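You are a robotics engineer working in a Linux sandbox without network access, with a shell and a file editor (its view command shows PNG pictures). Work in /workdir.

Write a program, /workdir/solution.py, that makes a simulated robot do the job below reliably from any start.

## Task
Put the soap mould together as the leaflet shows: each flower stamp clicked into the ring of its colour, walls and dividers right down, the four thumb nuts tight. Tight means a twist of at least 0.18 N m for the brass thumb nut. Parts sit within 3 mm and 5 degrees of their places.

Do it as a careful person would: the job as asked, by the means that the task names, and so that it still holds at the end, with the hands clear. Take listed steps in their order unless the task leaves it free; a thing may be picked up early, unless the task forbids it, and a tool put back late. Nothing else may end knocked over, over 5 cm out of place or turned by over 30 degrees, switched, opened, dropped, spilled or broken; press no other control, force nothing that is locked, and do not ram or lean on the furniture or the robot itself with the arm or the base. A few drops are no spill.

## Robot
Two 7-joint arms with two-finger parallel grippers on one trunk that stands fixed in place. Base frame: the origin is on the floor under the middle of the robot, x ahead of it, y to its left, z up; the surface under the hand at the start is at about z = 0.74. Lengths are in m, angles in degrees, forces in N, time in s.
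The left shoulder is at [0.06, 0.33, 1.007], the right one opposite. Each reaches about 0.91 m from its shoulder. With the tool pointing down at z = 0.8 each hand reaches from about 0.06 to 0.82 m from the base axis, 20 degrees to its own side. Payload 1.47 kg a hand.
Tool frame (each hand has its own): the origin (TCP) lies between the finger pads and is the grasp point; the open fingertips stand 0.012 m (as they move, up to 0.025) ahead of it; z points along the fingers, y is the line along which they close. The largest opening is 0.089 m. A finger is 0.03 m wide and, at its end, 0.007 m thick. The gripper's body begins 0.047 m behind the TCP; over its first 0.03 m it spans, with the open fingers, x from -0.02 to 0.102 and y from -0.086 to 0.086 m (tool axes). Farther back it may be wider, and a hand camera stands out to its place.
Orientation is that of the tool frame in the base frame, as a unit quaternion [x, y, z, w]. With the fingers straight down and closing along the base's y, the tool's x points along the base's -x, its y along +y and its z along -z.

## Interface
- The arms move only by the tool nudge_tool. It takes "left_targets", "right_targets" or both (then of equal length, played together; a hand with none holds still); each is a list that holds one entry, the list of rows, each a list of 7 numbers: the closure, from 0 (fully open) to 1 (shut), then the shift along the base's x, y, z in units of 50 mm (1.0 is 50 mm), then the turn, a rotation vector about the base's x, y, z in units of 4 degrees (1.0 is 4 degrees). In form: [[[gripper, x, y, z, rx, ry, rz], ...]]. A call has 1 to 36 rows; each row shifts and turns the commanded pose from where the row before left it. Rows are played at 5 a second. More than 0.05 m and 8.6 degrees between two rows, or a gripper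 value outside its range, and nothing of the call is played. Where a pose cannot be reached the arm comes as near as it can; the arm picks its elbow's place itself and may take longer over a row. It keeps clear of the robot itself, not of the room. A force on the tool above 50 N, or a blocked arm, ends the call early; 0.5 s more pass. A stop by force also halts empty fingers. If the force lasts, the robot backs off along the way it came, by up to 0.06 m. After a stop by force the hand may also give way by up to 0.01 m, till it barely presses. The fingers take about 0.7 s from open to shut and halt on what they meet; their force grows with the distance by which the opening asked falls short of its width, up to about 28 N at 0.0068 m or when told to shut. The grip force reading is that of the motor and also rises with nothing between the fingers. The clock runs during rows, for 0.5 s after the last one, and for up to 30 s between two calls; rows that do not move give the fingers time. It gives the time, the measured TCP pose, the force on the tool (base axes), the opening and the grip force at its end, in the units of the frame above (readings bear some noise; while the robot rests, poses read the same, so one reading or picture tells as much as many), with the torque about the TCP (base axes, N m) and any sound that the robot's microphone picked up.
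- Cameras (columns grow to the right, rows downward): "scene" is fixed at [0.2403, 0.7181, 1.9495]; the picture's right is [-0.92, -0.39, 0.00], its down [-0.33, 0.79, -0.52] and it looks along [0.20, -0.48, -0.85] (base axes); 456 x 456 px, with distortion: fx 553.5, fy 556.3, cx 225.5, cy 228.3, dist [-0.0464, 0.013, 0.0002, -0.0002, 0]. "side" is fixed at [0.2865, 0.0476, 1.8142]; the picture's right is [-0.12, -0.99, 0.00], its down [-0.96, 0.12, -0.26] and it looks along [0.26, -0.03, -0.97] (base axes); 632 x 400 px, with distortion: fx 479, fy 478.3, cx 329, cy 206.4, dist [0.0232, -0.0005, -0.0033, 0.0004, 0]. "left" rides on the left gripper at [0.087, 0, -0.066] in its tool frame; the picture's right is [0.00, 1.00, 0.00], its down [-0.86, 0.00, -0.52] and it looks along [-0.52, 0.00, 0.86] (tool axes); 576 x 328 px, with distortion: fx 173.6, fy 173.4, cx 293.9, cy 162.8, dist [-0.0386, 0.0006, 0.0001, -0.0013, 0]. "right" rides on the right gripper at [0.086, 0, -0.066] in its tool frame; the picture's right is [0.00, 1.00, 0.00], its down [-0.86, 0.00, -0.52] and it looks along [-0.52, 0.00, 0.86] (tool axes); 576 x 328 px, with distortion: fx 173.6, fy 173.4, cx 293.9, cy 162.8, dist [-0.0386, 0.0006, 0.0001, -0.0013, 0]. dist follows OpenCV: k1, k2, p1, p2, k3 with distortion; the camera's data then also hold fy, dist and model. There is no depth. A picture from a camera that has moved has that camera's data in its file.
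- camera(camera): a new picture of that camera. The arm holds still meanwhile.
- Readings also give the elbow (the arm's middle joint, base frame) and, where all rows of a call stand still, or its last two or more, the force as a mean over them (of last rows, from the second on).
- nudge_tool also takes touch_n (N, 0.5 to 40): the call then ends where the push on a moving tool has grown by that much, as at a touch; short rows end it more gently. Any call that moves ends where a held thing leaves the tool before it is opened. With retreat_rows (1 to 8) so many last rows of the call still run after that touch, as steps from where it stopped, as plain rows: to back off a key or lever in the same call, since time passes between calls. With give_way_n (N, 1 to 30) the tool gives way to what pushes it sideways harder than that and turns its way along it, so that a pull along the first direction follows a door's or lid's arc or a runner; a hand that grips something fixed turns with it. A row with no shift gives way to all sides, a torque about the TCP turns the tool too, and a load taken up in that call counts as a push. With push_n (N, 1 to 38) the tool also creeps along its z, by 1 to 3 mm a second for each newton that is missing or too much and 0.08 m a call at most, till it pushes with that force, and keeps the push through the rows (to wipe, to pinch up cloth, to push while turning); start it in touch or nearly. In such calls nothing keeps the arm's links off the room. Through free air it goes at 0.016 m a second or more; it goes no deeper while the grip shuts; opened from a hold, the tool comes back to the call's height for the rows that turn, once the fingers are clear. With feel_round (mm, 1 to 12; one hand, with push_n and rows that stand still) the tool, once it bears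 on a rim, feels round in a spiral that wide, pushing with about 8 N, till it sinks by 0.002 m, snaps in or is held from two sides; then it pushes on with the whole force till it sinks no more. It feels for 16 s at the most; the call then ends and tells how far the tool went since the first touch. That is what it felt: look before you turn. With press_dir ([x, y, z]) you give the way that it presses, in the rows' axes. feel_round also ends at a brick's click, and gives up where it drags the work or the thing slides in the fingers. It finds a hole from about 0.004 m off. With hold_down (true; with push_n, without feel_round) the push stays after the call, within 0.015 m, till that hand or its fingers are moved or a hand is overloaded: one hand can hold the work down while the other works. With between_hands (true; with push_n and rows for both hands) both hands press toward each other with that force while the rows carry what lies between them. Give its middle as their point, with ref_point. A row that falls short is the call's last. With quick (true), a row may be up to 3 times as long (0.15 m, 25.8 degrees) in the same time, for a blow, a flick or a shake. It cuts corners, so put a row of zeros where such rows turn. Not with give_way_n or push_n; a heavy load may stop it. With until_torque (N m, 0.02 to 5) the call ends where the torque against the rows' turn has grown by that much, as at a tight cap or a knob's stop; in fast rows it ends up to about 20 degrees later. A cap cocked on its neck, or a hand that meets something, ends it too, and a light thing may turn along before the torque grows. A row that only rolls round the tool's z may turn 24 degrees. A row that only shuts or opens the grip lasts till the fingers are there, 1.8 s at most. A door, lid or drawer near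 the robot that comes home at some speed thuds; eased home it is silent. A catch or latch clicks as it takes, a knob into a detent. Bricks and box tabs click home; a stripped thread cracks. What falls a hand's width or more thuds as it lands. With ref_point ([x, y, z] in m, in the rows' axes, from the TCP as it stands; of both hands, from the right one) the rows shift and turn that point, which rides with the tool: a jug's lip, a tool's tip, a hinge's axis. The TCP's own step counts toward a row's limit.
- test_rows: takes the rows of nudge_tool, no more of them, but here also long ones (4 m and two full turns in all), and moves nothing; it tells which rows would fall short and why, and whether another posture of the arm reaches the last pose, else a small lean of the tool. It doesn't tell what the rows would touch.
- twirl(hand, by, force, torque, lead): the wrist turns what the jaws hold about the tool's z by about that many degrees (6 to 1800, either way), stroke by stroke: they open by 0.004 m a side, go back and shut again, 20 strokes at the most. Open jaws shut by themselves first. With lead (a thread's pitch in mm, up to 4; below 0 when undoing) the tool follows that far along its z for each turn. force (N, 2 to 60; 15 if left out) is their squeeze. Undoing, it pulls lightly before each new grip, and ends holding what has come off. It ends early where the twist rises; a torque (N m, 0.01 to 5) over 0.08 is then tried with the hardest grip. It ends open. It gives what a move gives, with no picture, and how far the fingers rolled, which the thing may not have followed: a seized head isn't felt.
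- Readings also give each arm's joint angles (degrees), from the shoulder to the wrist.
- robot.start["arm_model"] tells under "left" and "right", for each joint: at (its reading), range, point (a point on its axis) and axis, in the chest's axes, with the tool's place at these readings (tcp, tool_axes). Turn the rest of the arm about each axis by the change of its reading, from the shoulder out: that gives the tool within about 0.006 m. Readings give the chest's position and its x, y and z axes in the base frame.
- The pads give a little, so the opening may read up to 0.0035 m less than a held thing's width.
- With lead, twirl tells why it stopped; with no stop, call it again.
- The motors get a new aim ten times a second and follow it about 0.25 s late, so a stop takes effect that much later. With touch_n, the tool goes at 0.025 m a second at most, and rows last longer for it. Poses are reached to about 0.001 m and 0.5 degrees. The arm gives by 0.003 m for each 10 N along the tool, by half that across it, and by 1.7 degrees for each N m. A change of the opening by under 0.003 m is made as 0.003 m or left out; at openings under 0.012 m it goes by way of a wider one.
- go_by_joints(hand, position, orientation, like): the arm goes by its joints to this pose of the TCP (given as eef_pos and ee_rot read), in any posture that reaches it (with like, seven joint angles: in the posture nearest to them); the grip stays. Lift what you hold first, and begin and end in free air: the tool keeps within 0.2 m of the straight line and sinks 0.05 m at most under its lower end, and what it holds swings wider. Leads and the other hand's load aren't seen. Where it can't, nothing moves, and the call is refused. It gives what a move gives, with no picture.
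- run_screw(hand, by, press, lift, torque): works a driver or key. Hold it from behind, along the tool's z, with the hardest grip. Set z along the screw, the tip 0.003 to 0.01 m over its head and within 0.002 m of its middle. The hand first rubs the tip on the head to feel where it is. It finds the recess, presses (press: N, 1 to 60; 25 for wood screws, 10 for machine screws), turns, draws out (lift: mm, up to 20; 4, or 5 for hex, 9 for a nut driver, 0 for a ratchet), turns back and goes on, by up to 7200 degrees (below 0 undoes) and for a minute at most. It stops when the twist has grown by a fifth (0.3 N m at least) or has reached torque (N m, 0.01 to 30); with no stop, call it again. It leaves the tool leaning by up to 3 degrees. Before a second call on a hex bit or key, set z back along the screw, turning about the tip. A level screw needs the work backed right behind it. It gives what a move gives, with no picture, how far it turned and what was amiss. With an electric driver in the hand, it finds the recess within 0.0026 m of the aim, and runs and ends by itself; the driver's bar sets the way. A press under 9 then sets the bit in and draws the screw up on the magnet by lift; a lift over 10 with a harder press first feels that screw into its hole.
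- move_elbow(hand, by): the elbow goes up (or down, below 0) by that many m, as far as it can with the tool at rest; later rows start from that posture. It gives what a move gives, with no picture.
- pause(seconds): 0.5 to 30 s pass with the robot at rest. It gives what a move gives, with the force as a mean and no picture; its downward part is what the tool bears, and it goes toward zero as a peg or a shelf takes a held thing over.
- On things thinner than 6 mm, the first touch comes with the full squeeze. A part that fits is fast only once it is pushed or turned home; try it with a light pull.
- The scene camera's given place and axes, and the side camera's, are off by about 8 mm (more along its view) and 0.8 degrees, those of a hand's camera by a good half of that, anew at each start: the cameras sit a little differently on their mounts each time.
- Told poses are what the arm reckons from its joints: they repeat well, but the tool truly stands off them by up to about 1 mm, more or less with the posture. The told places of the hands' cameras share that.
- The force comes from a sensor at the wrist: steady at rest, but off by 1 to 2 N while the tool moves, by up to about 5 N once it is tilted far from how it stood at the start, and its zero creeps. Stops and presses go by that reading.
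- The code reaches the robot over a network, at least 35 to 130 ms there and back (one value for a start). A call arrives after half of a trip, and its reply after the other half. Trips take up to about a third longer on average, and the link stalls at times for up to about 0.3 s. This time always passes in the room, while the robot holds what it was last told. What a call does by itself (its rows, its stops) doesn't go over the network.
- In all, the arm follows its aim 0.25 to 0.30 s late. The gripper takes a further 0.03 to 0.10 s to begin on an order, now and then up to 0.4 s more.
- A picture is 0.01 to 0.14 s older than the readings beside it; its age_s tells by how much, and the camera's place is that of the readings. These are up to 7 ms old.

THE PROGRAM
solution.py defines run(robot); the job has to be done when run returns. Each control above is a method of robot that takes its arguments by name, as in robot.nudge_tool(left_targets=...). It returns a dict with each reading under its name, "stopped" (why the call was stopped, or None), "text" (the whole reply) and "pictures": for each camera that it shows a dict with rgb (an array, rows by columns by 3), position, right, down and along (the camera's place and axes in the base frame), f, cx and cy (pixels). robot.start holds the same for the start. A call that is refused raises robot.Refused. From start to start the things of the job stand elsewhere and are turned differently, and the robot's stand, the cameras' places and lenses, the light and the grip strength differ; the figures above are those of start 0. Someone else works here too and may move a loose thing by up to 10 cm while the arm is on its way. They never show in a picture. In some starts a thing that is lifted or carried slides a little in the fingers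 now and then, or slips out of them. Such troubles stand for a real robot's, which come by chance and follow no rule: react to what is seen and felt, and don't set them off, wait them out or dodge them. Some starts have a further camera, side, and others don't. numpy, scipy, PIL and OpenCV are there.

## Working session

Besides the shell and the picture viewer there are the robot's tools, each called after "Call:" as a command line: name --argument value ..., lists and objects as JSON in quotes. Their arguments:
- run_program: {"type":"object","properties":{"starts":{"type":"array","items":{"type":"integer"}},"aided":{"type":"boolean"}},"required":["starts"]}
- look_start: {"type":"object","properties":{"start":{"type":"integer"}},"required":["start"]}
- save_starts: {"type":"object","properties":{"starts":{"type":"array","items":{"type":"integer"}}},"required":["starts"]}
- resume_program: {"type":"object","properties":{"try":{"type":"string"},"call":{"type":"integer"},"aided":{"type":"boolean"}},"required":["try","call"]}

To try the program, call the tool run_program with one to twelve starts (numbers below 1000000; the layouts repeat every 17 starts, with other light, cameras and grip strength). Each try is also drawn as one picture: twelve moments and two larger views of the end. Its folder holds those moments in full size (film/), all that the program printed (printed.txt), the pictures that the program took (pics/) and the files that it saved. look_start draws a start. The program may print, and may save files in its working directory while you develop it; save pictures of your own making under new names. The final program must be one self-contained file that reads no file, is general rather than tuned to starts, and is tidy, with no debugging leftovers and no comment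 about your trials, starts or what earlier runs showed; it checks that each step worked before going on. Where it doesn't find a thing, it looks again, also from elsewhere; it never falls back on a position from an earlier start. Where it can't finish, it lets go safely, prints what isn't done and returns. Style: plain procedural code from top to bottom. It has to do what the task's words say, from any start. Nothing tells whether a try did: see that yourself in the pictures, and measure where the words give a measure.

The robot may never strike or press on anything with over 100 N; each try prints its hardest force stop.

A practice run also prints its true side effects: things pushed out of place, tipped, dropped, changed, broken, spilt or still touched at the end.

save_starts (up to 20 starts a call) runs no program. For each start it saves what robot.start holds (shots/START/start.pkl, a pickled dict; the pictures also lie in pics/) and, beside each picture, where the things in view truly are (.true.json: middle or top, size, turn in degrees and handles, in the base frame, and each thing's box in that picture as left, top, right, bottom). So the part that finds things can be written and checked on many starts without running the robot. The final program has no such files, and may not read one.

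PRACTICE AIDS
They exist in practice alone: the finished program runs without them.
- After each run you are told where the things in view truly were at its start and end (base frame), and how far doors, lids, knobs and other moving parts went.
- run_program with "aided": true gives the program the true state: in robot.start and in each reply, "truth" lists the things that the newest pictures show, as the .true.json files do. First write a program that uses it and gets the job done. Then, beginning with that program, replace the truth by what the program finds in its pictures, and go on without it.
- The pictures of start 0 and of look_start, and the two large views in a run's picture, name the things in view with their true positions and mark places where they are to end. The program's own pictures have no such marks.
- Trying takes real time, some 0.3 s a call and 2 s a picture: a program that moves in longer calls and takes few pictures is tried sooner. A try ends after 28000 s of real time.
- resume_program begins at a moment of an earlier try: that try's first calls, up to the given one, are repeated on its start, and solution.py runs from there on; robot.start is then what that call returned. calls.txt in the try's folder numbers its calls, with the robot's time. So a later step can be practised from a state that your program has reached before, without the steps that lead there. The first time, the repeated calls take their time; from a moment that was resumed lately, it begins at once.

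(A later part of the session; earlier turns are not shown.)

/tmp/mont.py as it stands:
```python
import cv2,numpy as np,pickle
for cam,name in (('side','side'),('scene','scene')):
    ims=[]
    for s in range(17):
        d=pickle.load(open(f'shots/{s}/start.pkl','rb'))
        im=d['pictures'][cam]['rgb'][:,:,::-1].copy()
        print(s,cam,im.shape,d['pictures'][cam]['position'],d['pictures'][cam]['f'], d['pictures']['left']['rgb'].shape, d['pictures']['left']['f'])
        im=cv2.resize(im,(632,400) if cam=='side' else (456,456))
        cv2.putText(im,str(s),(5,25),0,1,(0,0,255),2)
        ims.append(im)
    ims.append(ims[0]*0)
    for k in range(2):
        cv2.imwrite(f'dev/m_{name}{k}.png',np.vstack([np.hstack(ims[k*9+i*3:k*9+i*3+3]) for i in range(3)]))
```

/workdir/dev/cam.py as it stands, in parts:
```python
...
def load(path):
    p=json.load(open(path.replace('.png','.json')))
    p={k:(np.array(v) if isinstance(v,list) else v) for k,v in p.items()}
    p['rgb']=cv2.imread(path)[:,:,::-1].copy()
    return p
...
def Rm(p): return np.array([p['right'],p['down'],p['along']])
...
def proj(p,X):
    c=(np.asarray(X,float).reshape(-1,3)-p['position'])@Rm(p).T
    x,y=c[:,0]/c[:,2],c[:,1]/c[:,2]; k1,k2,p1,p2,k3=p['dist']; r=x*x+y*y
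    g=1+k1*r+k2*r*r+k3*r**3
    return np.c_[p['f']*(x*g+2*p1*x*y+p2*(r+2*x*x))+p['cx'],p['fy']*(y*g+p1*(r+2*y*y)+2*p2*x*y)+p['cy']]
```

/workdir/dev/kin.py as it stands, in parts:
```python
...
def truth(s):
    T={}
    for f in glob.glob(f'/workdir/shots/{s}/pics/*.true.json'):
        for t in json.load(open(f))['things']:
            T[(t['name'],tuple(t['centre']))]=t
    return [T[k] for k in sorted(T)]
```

```bash
cd /workdir && cat dev/kin.py dev/cam.py dev/ortho.py dev/mont.py; python3 -c "
import pickle,sys
sys.path.insert(0,'dev')
D,M,S,B=pickle.load(open('dev/geom.pkl','rb'))
print({k:round(v*1000,2) for k,v in D.items()})
for b in B: print(b['kind'],b['T'][:3,3].round(4))
"; ls runs/008_start17 runs/007_start12; cat shots/11/pics/*side*.true.json 2>/dev/null | head -c 1500
```

```text
import numpy as np, pickle, json, glob
from scipy.spatial.transform import Rotation as Rot
def rod(a,t):
    K=np.array([[0,-a[2],a[1]],[a[2],0,-a[0]],[-a[1],a[0],0]])
    return np.eye(3)+np.sin(t)*K+(1-np.cos(t))*K@K
def fk(m,q,chest):
    R=np.eye(3); t=np.zeros(3); P=[];A=[]
    for i in range(7):
        a=np.array(m['axis'][i]);a/=np.linalg.norm(a); p=np.array(m['point'][i])
        P.append(R@p+t+chest);A.append(R@a)
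        r=rod(a,np.radians(q[i]-m['at'][i]))
        t=t+R@(p-r@p); R=R@r
    return R@np.array(m['tcp'])+t+chest, R@np.array(m['tool_axes']).T, np.array(P),np.array(A)
def truth(s):
    T={}
    for f in glob.glob(f'/workdir/shots/{s}/pics/*.true.json'):
        for t in json.load(open(f))['things']:
            T[(t['name'],tuple(t['centre']))]=t
    return [T[k] for k in sorted(T)]
import json, cv2, numpy as np
def load(path):
    p=json.load(open(path.replace('.png','.json')))
    p={k:(np.array(v) if isinstance(v,list) else v) for k,v in p.items()}
    p['rgb']=cv2.imread(path)[:,:,::-1].copy()
    return p
def K(p): return np.array([[p['f'],0,p['cx']],[0,p['fy'],p['cy']],[0,0,1.]])
def Rm(p): return np.array([p['right'],p['down'],p['along']])
def ray(p,uv):
    uv=np.asarray(uv,float).reshape(-1,1,2)
    n=cv2.undistortPointsIter(uv,K(p),np.array(p['dist'],float),None,None,(3,50,1e-9)).reshape(-1,2)
    return np.c_[n,np.ones(len(n))]@Rm(p)
def hit(p,uv,z):
    d=ray(p,uv); return p['position']+d*((z-p['position'][2])/d[:,2])[:,None]
def proj(p,X):
    c=(np.asarray(X,float).reshape(-1,3)-p['position'])@Rm(p).T
    x,y=c[:,0]/c[:,2],c[:,1]/c[:,2]; k1,k2,p1,p2,k3=p['dist']; r=x*x+y*y
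    g=1+k1*r+k2*r*r+k3*r**3
    return np.c_[p['f']*(x*g+2*p1*x*y+p2*(r+2*x*x))+p['cx'],p['fy']*(y*g+p1*(r+2*y*y)+2*p2*x*y)+p['cy']]
import pickle,cv2,numpy as np
from cam import *
def ortho(p,c,yaw,z,w,h,res):
    u=np.array([np.cos(np.radians(yaw)),np.sin(np.radians(yaw))]); v=np.array([-u[1],u[0]])
    a,b=np.meshgrid(np.arange(-w/2,w/2,res),-np.arange(-h/2,h/2,res))
    X=np.dstack([c[0]+a*u[0]+b*v[0],c[1]+a*u[1]+b*v[1],0*a+z])
    uv=proj(p,X).astype(np.float32).reshape(*a.shape,2)
    return cv2.remap(p['rgb'][:,:,::-1],uv[...,0],uv[...,1],cv2.INTER_CUBIC)
def grid(im,w,h,res,step=0.01):
    im=im.copy()
    for k in range(-20,21):
        x=int(round((w/2+k*step)/res)); y=int(round((h/2-k*step)/res))
        cv2.line(im,(x,0),(x,12 if k%5==0 else 6),(0,0,255)); cv2.line(im,(0,y),(12 if k%5==0 else 6,y),(0,0,255))
    return im
import cv2,glob,numpy as np,sys
def mont(fs,out,cols=2,sc=1.6,flip=True,crop=None):
    ims=[]
    for f in fs:
        im=cv2.imread(f)
        if crop: im=im[crop[1]:crop[3],crop[0]:crop[2]]
        if flip: im=im[::-1,::-1]
        im=cv2.resize(im,None,fx=sc,fy=sc,interpolation=cv2.INTER_CUBIC)
        cv2.putText(im,f.split('/')[-1][:-4],(5,20),0,.6,(0,0,255),2)
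        ims.append(im)
    while len(ims)%cols: ims.append(ims[0]*0)
    cv2.imwrite(out,np.vstack([np.hstack(ims[i:i+cols]) for i in range(0,len(ims),cols)]))
if __name__=='__main__':
    d,cam,a,b=sys.argv[1:5]
    fs=sorted(glob.glob(glob.glob(f'/workdir/runs/{d}*')[0]+f'/pics/*_{cam}.png'),key=lambda f:int(f.split('/')[-1].split('_')[0]))[int(a):int(b)]
    mont(fs,sys.argv[5] if len(sys.argv)>5 else '/workdir/dev/v.png',cols=int(sys.argv[6]) if len(sys.argv)>6 else 2,sc=float(sys.argv[7]) if len(sys.argv)>7 else 1.6)
{'bl': np.float64(129.55), 'bw': np.float64(104.63), 'bt': 18.0, 'sl': np.float64(81.11), 'sw': np.float64(79.11), 'sz': np.float64(1.54), 'rx': np.float64(54.99), 'ry': np.float64(40.0), 'rr': np.float64(18.89), 'stx': np.float64(107.94), 'sty': np.float64(87.45), 'str': np.float64(3.92), 'sth': 70.0, 'wl': np.float64(122.25), 'wt': np.float64(9.08), 'wh': np.float64(44.89), 'whx': np.float64(108.16), 'why': np.float64(-0.01), 'whr': np.float64(4.45), 'gx': np.float64(87.12), 'gw': np.float64(6.44), 'gd': np.float64(5.0), 'kx': np.float64(27.56), 'kw': np.float64(1.89), 'kd': np.float64(5.02), 'el': np.float64(82.85), 'et': np.float64(6.03), 'eh': np.float64(45.16), 'ekw': np.float64(1.93), 'ekd': np.float64(4.99), 'cl': np.float64(102.56), 'cw': np.float64(17.04), 'ch': np.float64(11.98), 'chx': np.float64(87.48), 'chy': np.float64(-0.01), 'chr': np.float64(4.49), 'lipl': np.float64(75.81), 'lipw': np.float64(9.86), 'liph': 12.0, 'll': np.float64(85.41), 'lt': np.float64(1.55), 'lh': np.float64(45.13), 'lnx': np.float64(27.59), 'lnw': np.float64(1.93), 'lnd': np.float64(23.25), 'xl': np.float64(82.91), 'xt': np.float64(1.53), 'xh': np.float64(44.95), 'xnw': np.float64(2.07), 'xnd': np.float64(22.71), 'pr': np.float64(16.95), 'ph': np.float64(11.14), 'nr':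 np.float64(12.5), 'nh': np.float64(16.35), 'nbr': np.float64(4.23)}
end [ 0.5861 -0.2785  0.74  ]
end [ 0.6641 -0.2106  0.74  ]
cross [0.6198 0.278  0.7481]
cross [0.6728 0.3012 0.7481]
stamp [ 0.3468 -0.3288  0.74  ]
stamp [ 0.4411 -0.2057  0.74  ]
long [0.5668 0.255  0.7479]
side [0.3379 0.2327 0.74  ]
side [0.3962 0.2934 0.74  ]
stamp [ 0.3642 -0.1627  0.74  ]
stamp [ 0.4254 -0.3581  0.74  ]
stamp [ 0.363  -0.2375  0.74  ]
stamp [ 0.5393 -0.217   0.74  ]
board [ 0.6028 -0.0231  0.7586]
bar [ 0.5867 -0.4276  0.74  ]
bar [ 0.59   -0.3449  0.74  ]
nut [ 0.3855 -0.0789  0.74  ]
nut [ 0.3815 -0.0119  0.74  ]
runs/007_start12:
calls.txt
film
film.png
log.pkl
pics
printed.txt
solution.py

runs/008_start17:
calls.txt
film
film.png
pics
printed.txt
solution.py
survey.pkl
{"time_s": 0.0, "things": [{"name": "soap mould board", "centre": [0.555, -0.018, 0.783], "size": [0.26, 0.21, 0.086], "yaw": 90.0, "tilt": 0, "foot_top_z": [0.74, 0.826], "box": [326, 147, 425, 254]}, {"name": "long side wall", "centre": [0.398, 0.283, 0.762], "size": [0.244, 0.018, 0.045], "yaw": -78.0, "tilt": 0, "foot_top_z": [0.74, 0.785], "box": [358, 54, 383, 132]}, {"name": "blue end wall", "centre": [0.58, -0.202, 0.762], "size": [0.166, 0.012, 0.045], "yaw": -175.0, "tilt": 0, "foot_top_z": [0.74, 0.785], "box": [330, 246, 387, 271]}, {"name": "wooden clamp bar", "centre": [0.746, -0.373, 0.746], "size": [0.044, 0.205, 0.012], "yaw": 99.0, "tilt": 0, "foot_top_z": [0.74, 0.752], "box": [349, 321, 422, 356]}, {"name": "long side wall", "centre": [0.514, 0.288, 0.762], "size": [0.244, 0.018, 0.045], "yaw": -100.0, "tilt": 0, "foot_top_z": [0.74, 0.785], "box": [379, 72, 431, 141]}, {"name": "blue end wall", "centre": [0.666, -0.279, 0.762], "size": [0.166, 0.012, 0.045], "yaw": 0.0, "tilt": 0, "foot_top_z":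 [0.74, 0.785], "box": [345, 281, 402, 312]}, {"name": "wooden clamp bar", "centre": [0.6, -0.519, 0.746], "size": [0.044, 0.205, 0.012], "yaw": -116.0, "tilt": 0, "foot_top_z": [0.74, 0.752], "box": [287, 332, 341, 402]}, {"name": "long divider with two notches", "centre": [0.604, 0.238, 0.77], "size": [0.171, 0.003, 0.045], "yaw": -78.0, "tilt": 0, "foot_top_z": [0.748, 0.793], "box": [418, 102, 433, 159]}, {"name": "cross divider with one notch", "centre": [0.66,
```

Call:
look_start --start 11

```text
t: 0.0
left_eef_pos: [0.3827, 0.0825, 1.0895]
left_ee_rot: [0.0, 1.0, 0.0, 0.001]
left_wrist_force: [0.0, 0.0, 0.0]
left_moment: [0.0, 0.0, 0.0]
left_opening: 0.0888
left_finger_force: 0.0
left_joint angles: [43.9, -13.9, -5.6, 111.4, -1.4, 82.5, -141.3]
left_elbow: [0.0493, 0.3471, 1.3041]
right_eef_pos: [0.4145, -0.2064, 1.0278]
right_ee_rot: [-0.001, 1.0, 0.0, 0.0]
right_wrist_force: [0.0, 0.0, 0.0]
right_moment: [0.0, 0.0, 0.0]
right_opening: 0.0888
right_finger_force: 0.1
right_joint angles: [65.3, -26.5, -38.2, 126.4, -16.6, 75.6, -145.7]
right_elbow: [0.05, -0.429, 1.288]
chest position: [0.0002, -0.0, 1.0069]
chest axes: [[1.0, 0.0002, 0.0], [-0.0002, 1.0, 0.0], [0.0, 0.0, 1.0]]
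pictures: runs/009_start11/pics/000_scene.png, runs/009_start11/pics/000_right.png, runs/009_start11/pics/000_left.png, runs/009_start11/pics/000_side.png
```

View /workdir/runs/009_start11/pics/000_side.png

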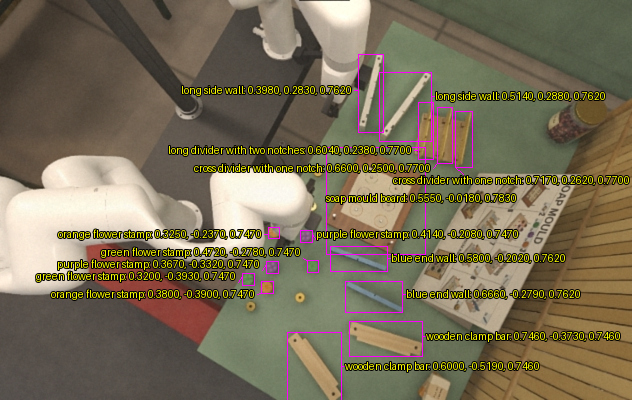

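```bash
cd /workdir && python3 dev/mont.py 008_start18 right 0 6 dev/v.png 2 1.6 && ls runs/008_start18/pics
```

```text
000_left.json
000_left.png
000_right.json
000_right.png
000_scene.json
000_scene.png
000_side.json
000_side.png
003_left.json
003_left.png
006_left.json
006_left.png
008_left.json
008_left.png
011_left.json
011_left.png
013_left.json
013_left.png
016_right.json
016_right.png
018_right.json
018_right.png
021_right.json
021_right.png
023_right.json
023_right.png
026_right.json
026_right.png
```

View /workdir/dev/v.png

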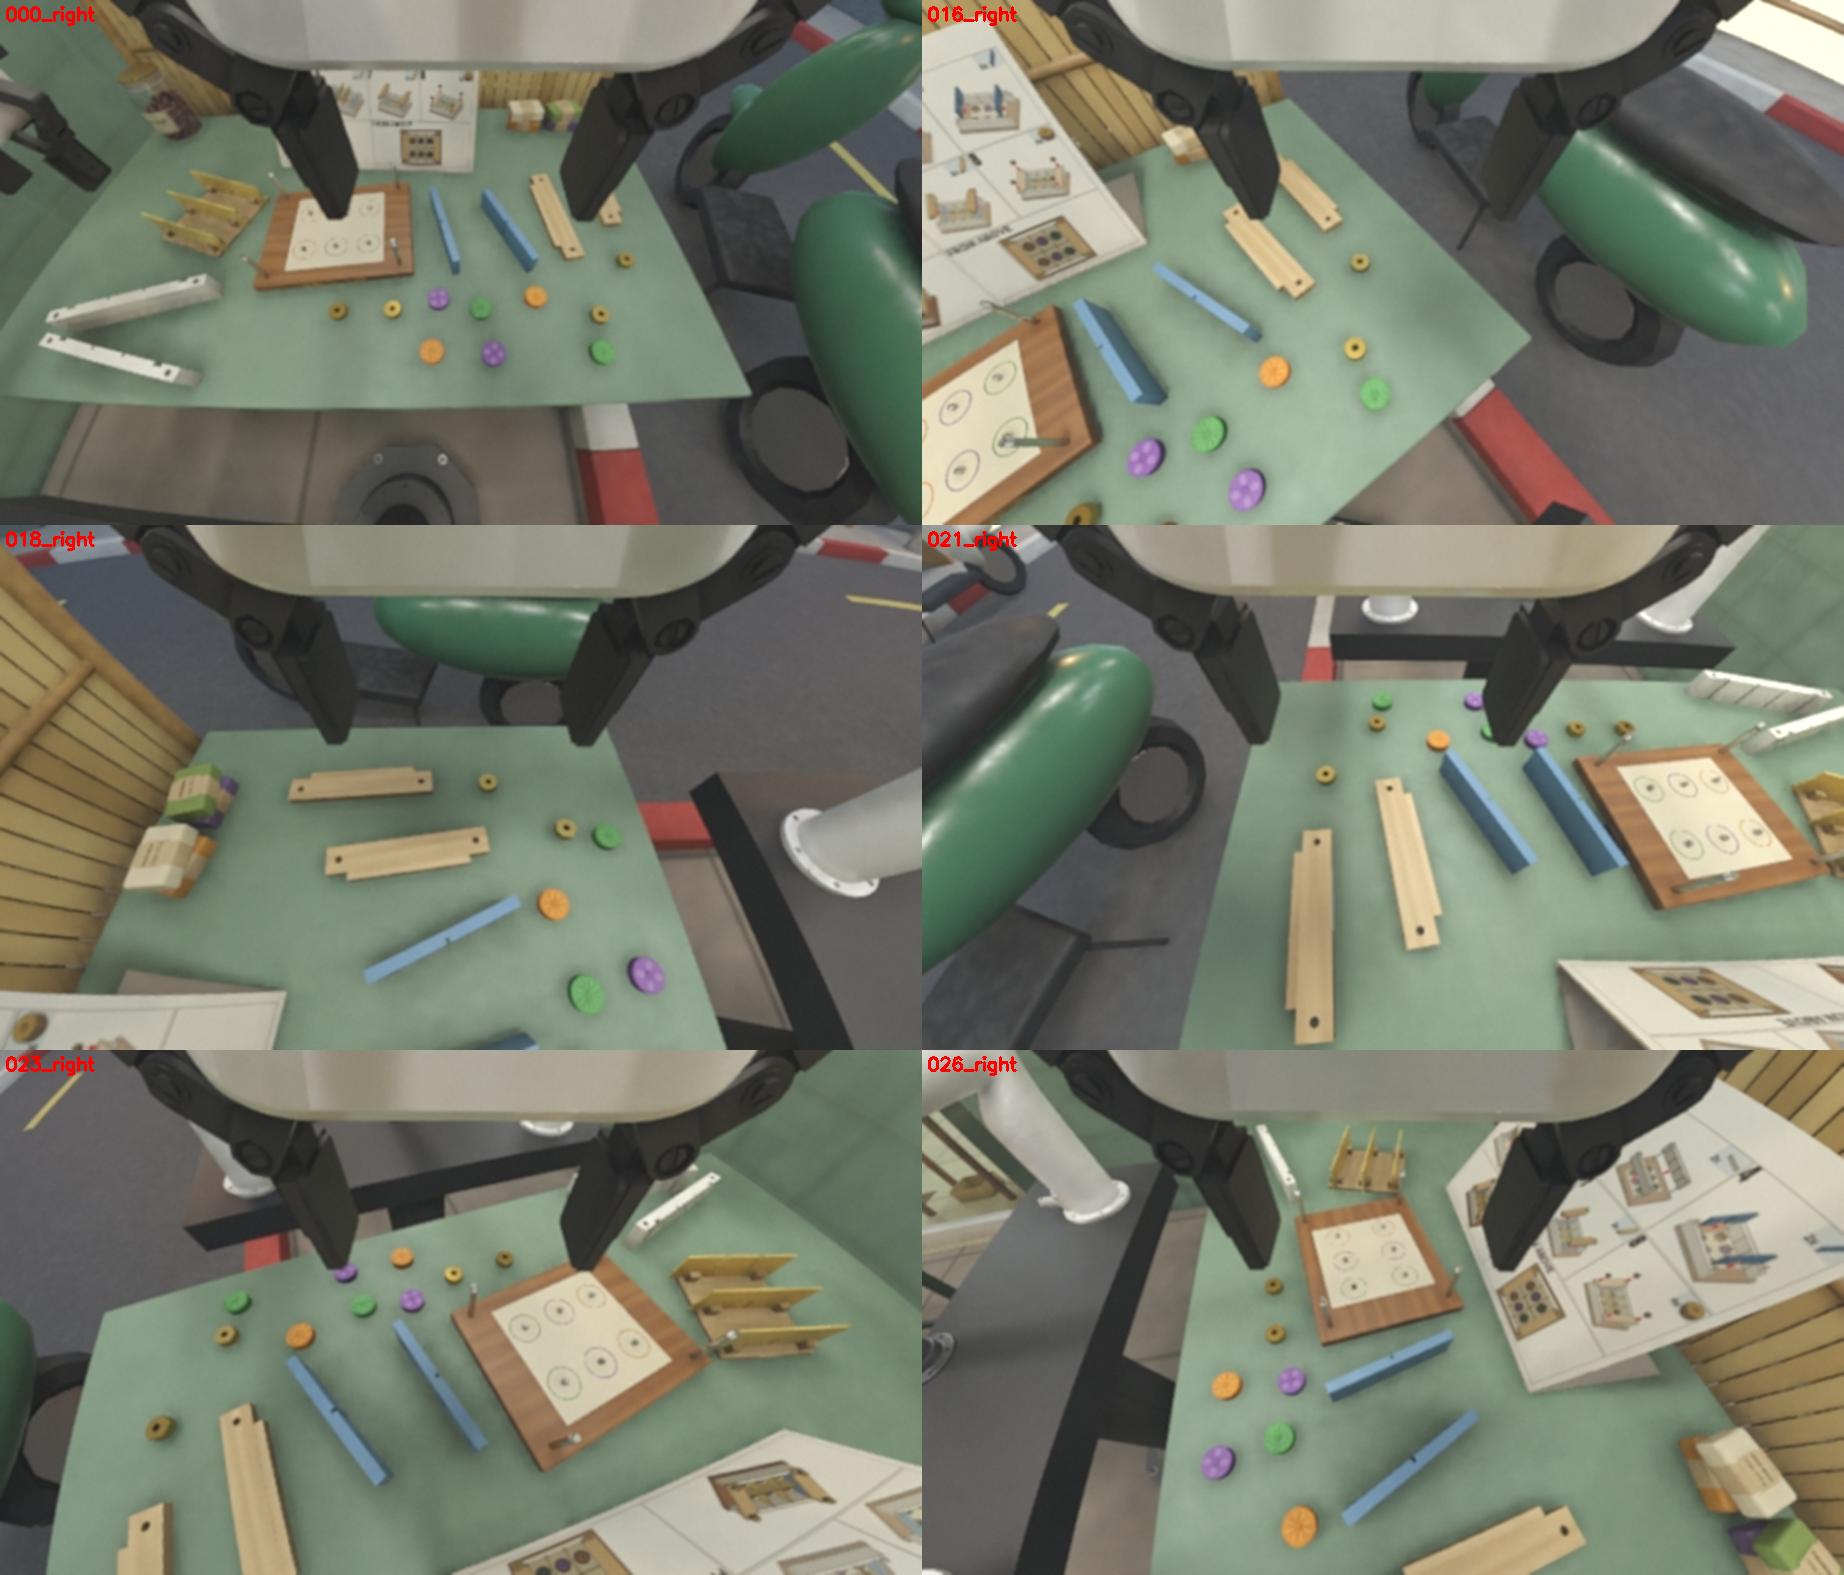

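```bash
cd /workdir && rm dev/m_s*.png dev/v2.png; cat > dev/colstat.py <<'E'
import pickle,glob,numpy as np,cv2,json
from cam import *
from kin import truth
np.set_printoptions(precision=2,suppress=True,linewidth=170)
print('foot z',sorted({tuple(t['foot_top_z'])+(t['name'],) for s in range(17) for t in truth(s)}))
A={}
def feat(rgb): 
    l=np.log(np.asarray(rgb,float)+4); return np.stack([l[...,0]-l[...,1],l[...,2]-l[...,1],l[...,1]],-1)
for s in range(17,26):
    out,_=pickle.load(open(f'../runs/008_start{s}/survey.pkl','rb')); T=truth(s%17)
    for h,p in out:
        for k in('position','right','down','along'): p[k]=np.array(p[k])
        F=feat(cv2.GaussianBlur(p['rgb'],(0,0),.7))
        g=np.mgrid[.35:.8:.01,-.5:.5:.01].reshape(2,-1).T; X=np.c_[g,np.full(len(g),.74)]
        def samp(X):
            uv=proj(p,X); c=(X-p['position'])@Rm(p).T
            ok=(c[:,2]>.05)&(np.hypot(c[:,0],c[:,1])<2*c[:,2])&(uv>2).all(1)&(uv<(573,190)).all(1)
            uv=np.rint(uv[ok]).astype(int); return F[uv[:,1],uv[:,0]]
        f=samp(X); f=f[(f[:,0]<-.08)&(f[:,1]<-.05)]
        if len(f)<50: continue
        ref=np.median(f,0); A.setdefault('ref',[]).append(ref[None]); A.setdefault('table',[]).append(f-ref)
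        A.setdefault('finger',[]).append(F[235:260,[200,205,380,385]].reshape(-1,3)-ref)
        for t in T:
            c=np.array(t['centre']); n=t['name']; a=np.radians(t['yaw']+(90 if 'bar' in n else 0)); u=np.array([np.cos(a),np.sin(a),0]); v=np.array([-u[1],u[0],0])
            if np.linalg.norm(c-p['position'])>.4: continue
            if 'stamp' in n: X=c+np.array([[x,y,.004] for x in(-.004,0,.004) for y in(-.004,0,.004)])
            elif 'board' in n:
                c[2]=.76; A.setdefault('sheet',[]).append(samp(c+np.array([x*u+y*v for x in(-.06,-.03,0,.03,.06) for y in(-.006,0,.006)]))-ref)
                X=c+np.array([x*u+y*v for x in(-.11,-.1,.1,.11) for y in(-.04,0,.04)])
            else: X=c+np.linspace(-.06,.06,13)[:,None]*u
            A.setdefault(n,[]).append(samp(X)-ref)
for n,v in A.items():
    v=np.vstack(v); print('%-32s'%n,len(v),*np.percentile(v,[3,15,50,85,97],axis=0).T)
E
cd dev && python3 colstat.py
```

```text
foot z [(0.74, 0.752, 'wooden clamp bar'), (0.74, 0.753, 'green flower stamp'), (0.74, 0.753, 'orange flower stamp'), (0.74, 0.753, 'purple flower stamp'), (0.74, 0.785, 'blue end wall'), (0.74, 0.785, 'long side wall'), (0.74, 0.826, 'soap mould board'), (0.748, 0.793, 'cross divider with one notch'), (0.748, 0.793, 'long divider with two notches')]
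ref                              84 [-0.22 -0.13 -0.1  -0.09 -0.08] [-0.22 -0.21 -0.18 -0.16 -0.1 ] [4.82 4.87 5.   5.06 5.12]
table                            67738 [-0.03 -0.01  0.    0.01  0.02] [-0.05 -0.02  0.    0.02  0.03] [-0.32 -0.14  0.    0.08  0.15]
finger                           8400 [0.09 0.11 0.14 0.17 0.19] [0.02 0.05 0.09 0.12 0.15] [-1.22 -1.13 -1.03 -0.95 -0.89]
long side wall                   556 [0.11 0.14 0.15 0.17 0.18] [-0.03  0.02  0.09  0.12  0.13] [-0.18 -0.01  0.31  0.51  0.59]
cross divider with one notch     557 [0.24 0.27 0.3  0.33 0.35] [-0.47 -0.44 -0.38 -0.21 -0.13] [-0.5  -0.3  -0.1   0.05  0.2 ]
long divider with two notches    359 [0.24 0.26 0.3  0.34 0.36] [-0.46 -0.42 -0.36 -0.26 -0.17] [-0.55 -0.33 -0.15  0.06  0.21]
sheet                            360 [0.16 0.17 0.18 0.19 0.19] [0.01 0.03 0.04 0.05 0.06] [0.26 0.3  0.34 0.4  0.44]
soap mould board                 265 [0.36 0.38 0.41 0.43 0.46] [-0.24 -0.2  -0.13 -0.08 -0.05] [-0.39 -0.3  -0.21 -0.13 -0.06]
green flower stamp               441 [-0.31 -0.28 -0.24 -0.21 -0.19] [-0.37 -0.33 -0.29 -0.26 -0.25] [-0.03  0.05  0.13  0.22  0.27]
purple flower stamp              390 [0.34 0.37 0.41 0.45 0.47] [0.43 0.47 0.52 0.57 0.6 ] [-0.48 -0.34 -0.2  -0.08  0.03]
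blue end wall                    692 [-0.15 -0.13 -0.08 -0.05 -0.02] [0.13 0.23 0.28 0.3  0.32] [-0.77 -0.57 -0.18  0.14  0.19]
orange flower stamp              333 [0.42 0.44 0.47 0.5  0.53] [-0.6  -0.55 -0.49 -0.43 -0.38] [-0.15 -0.06  0.05  0.14  0.18]
wooden clamp bar                 427 [0.24 0.25 0.26 0.27 0.28] [-0.13 -0.11 -0.1  -0.07 -0.06] [0.03 0.12 0.19 0.28 0.36]
```

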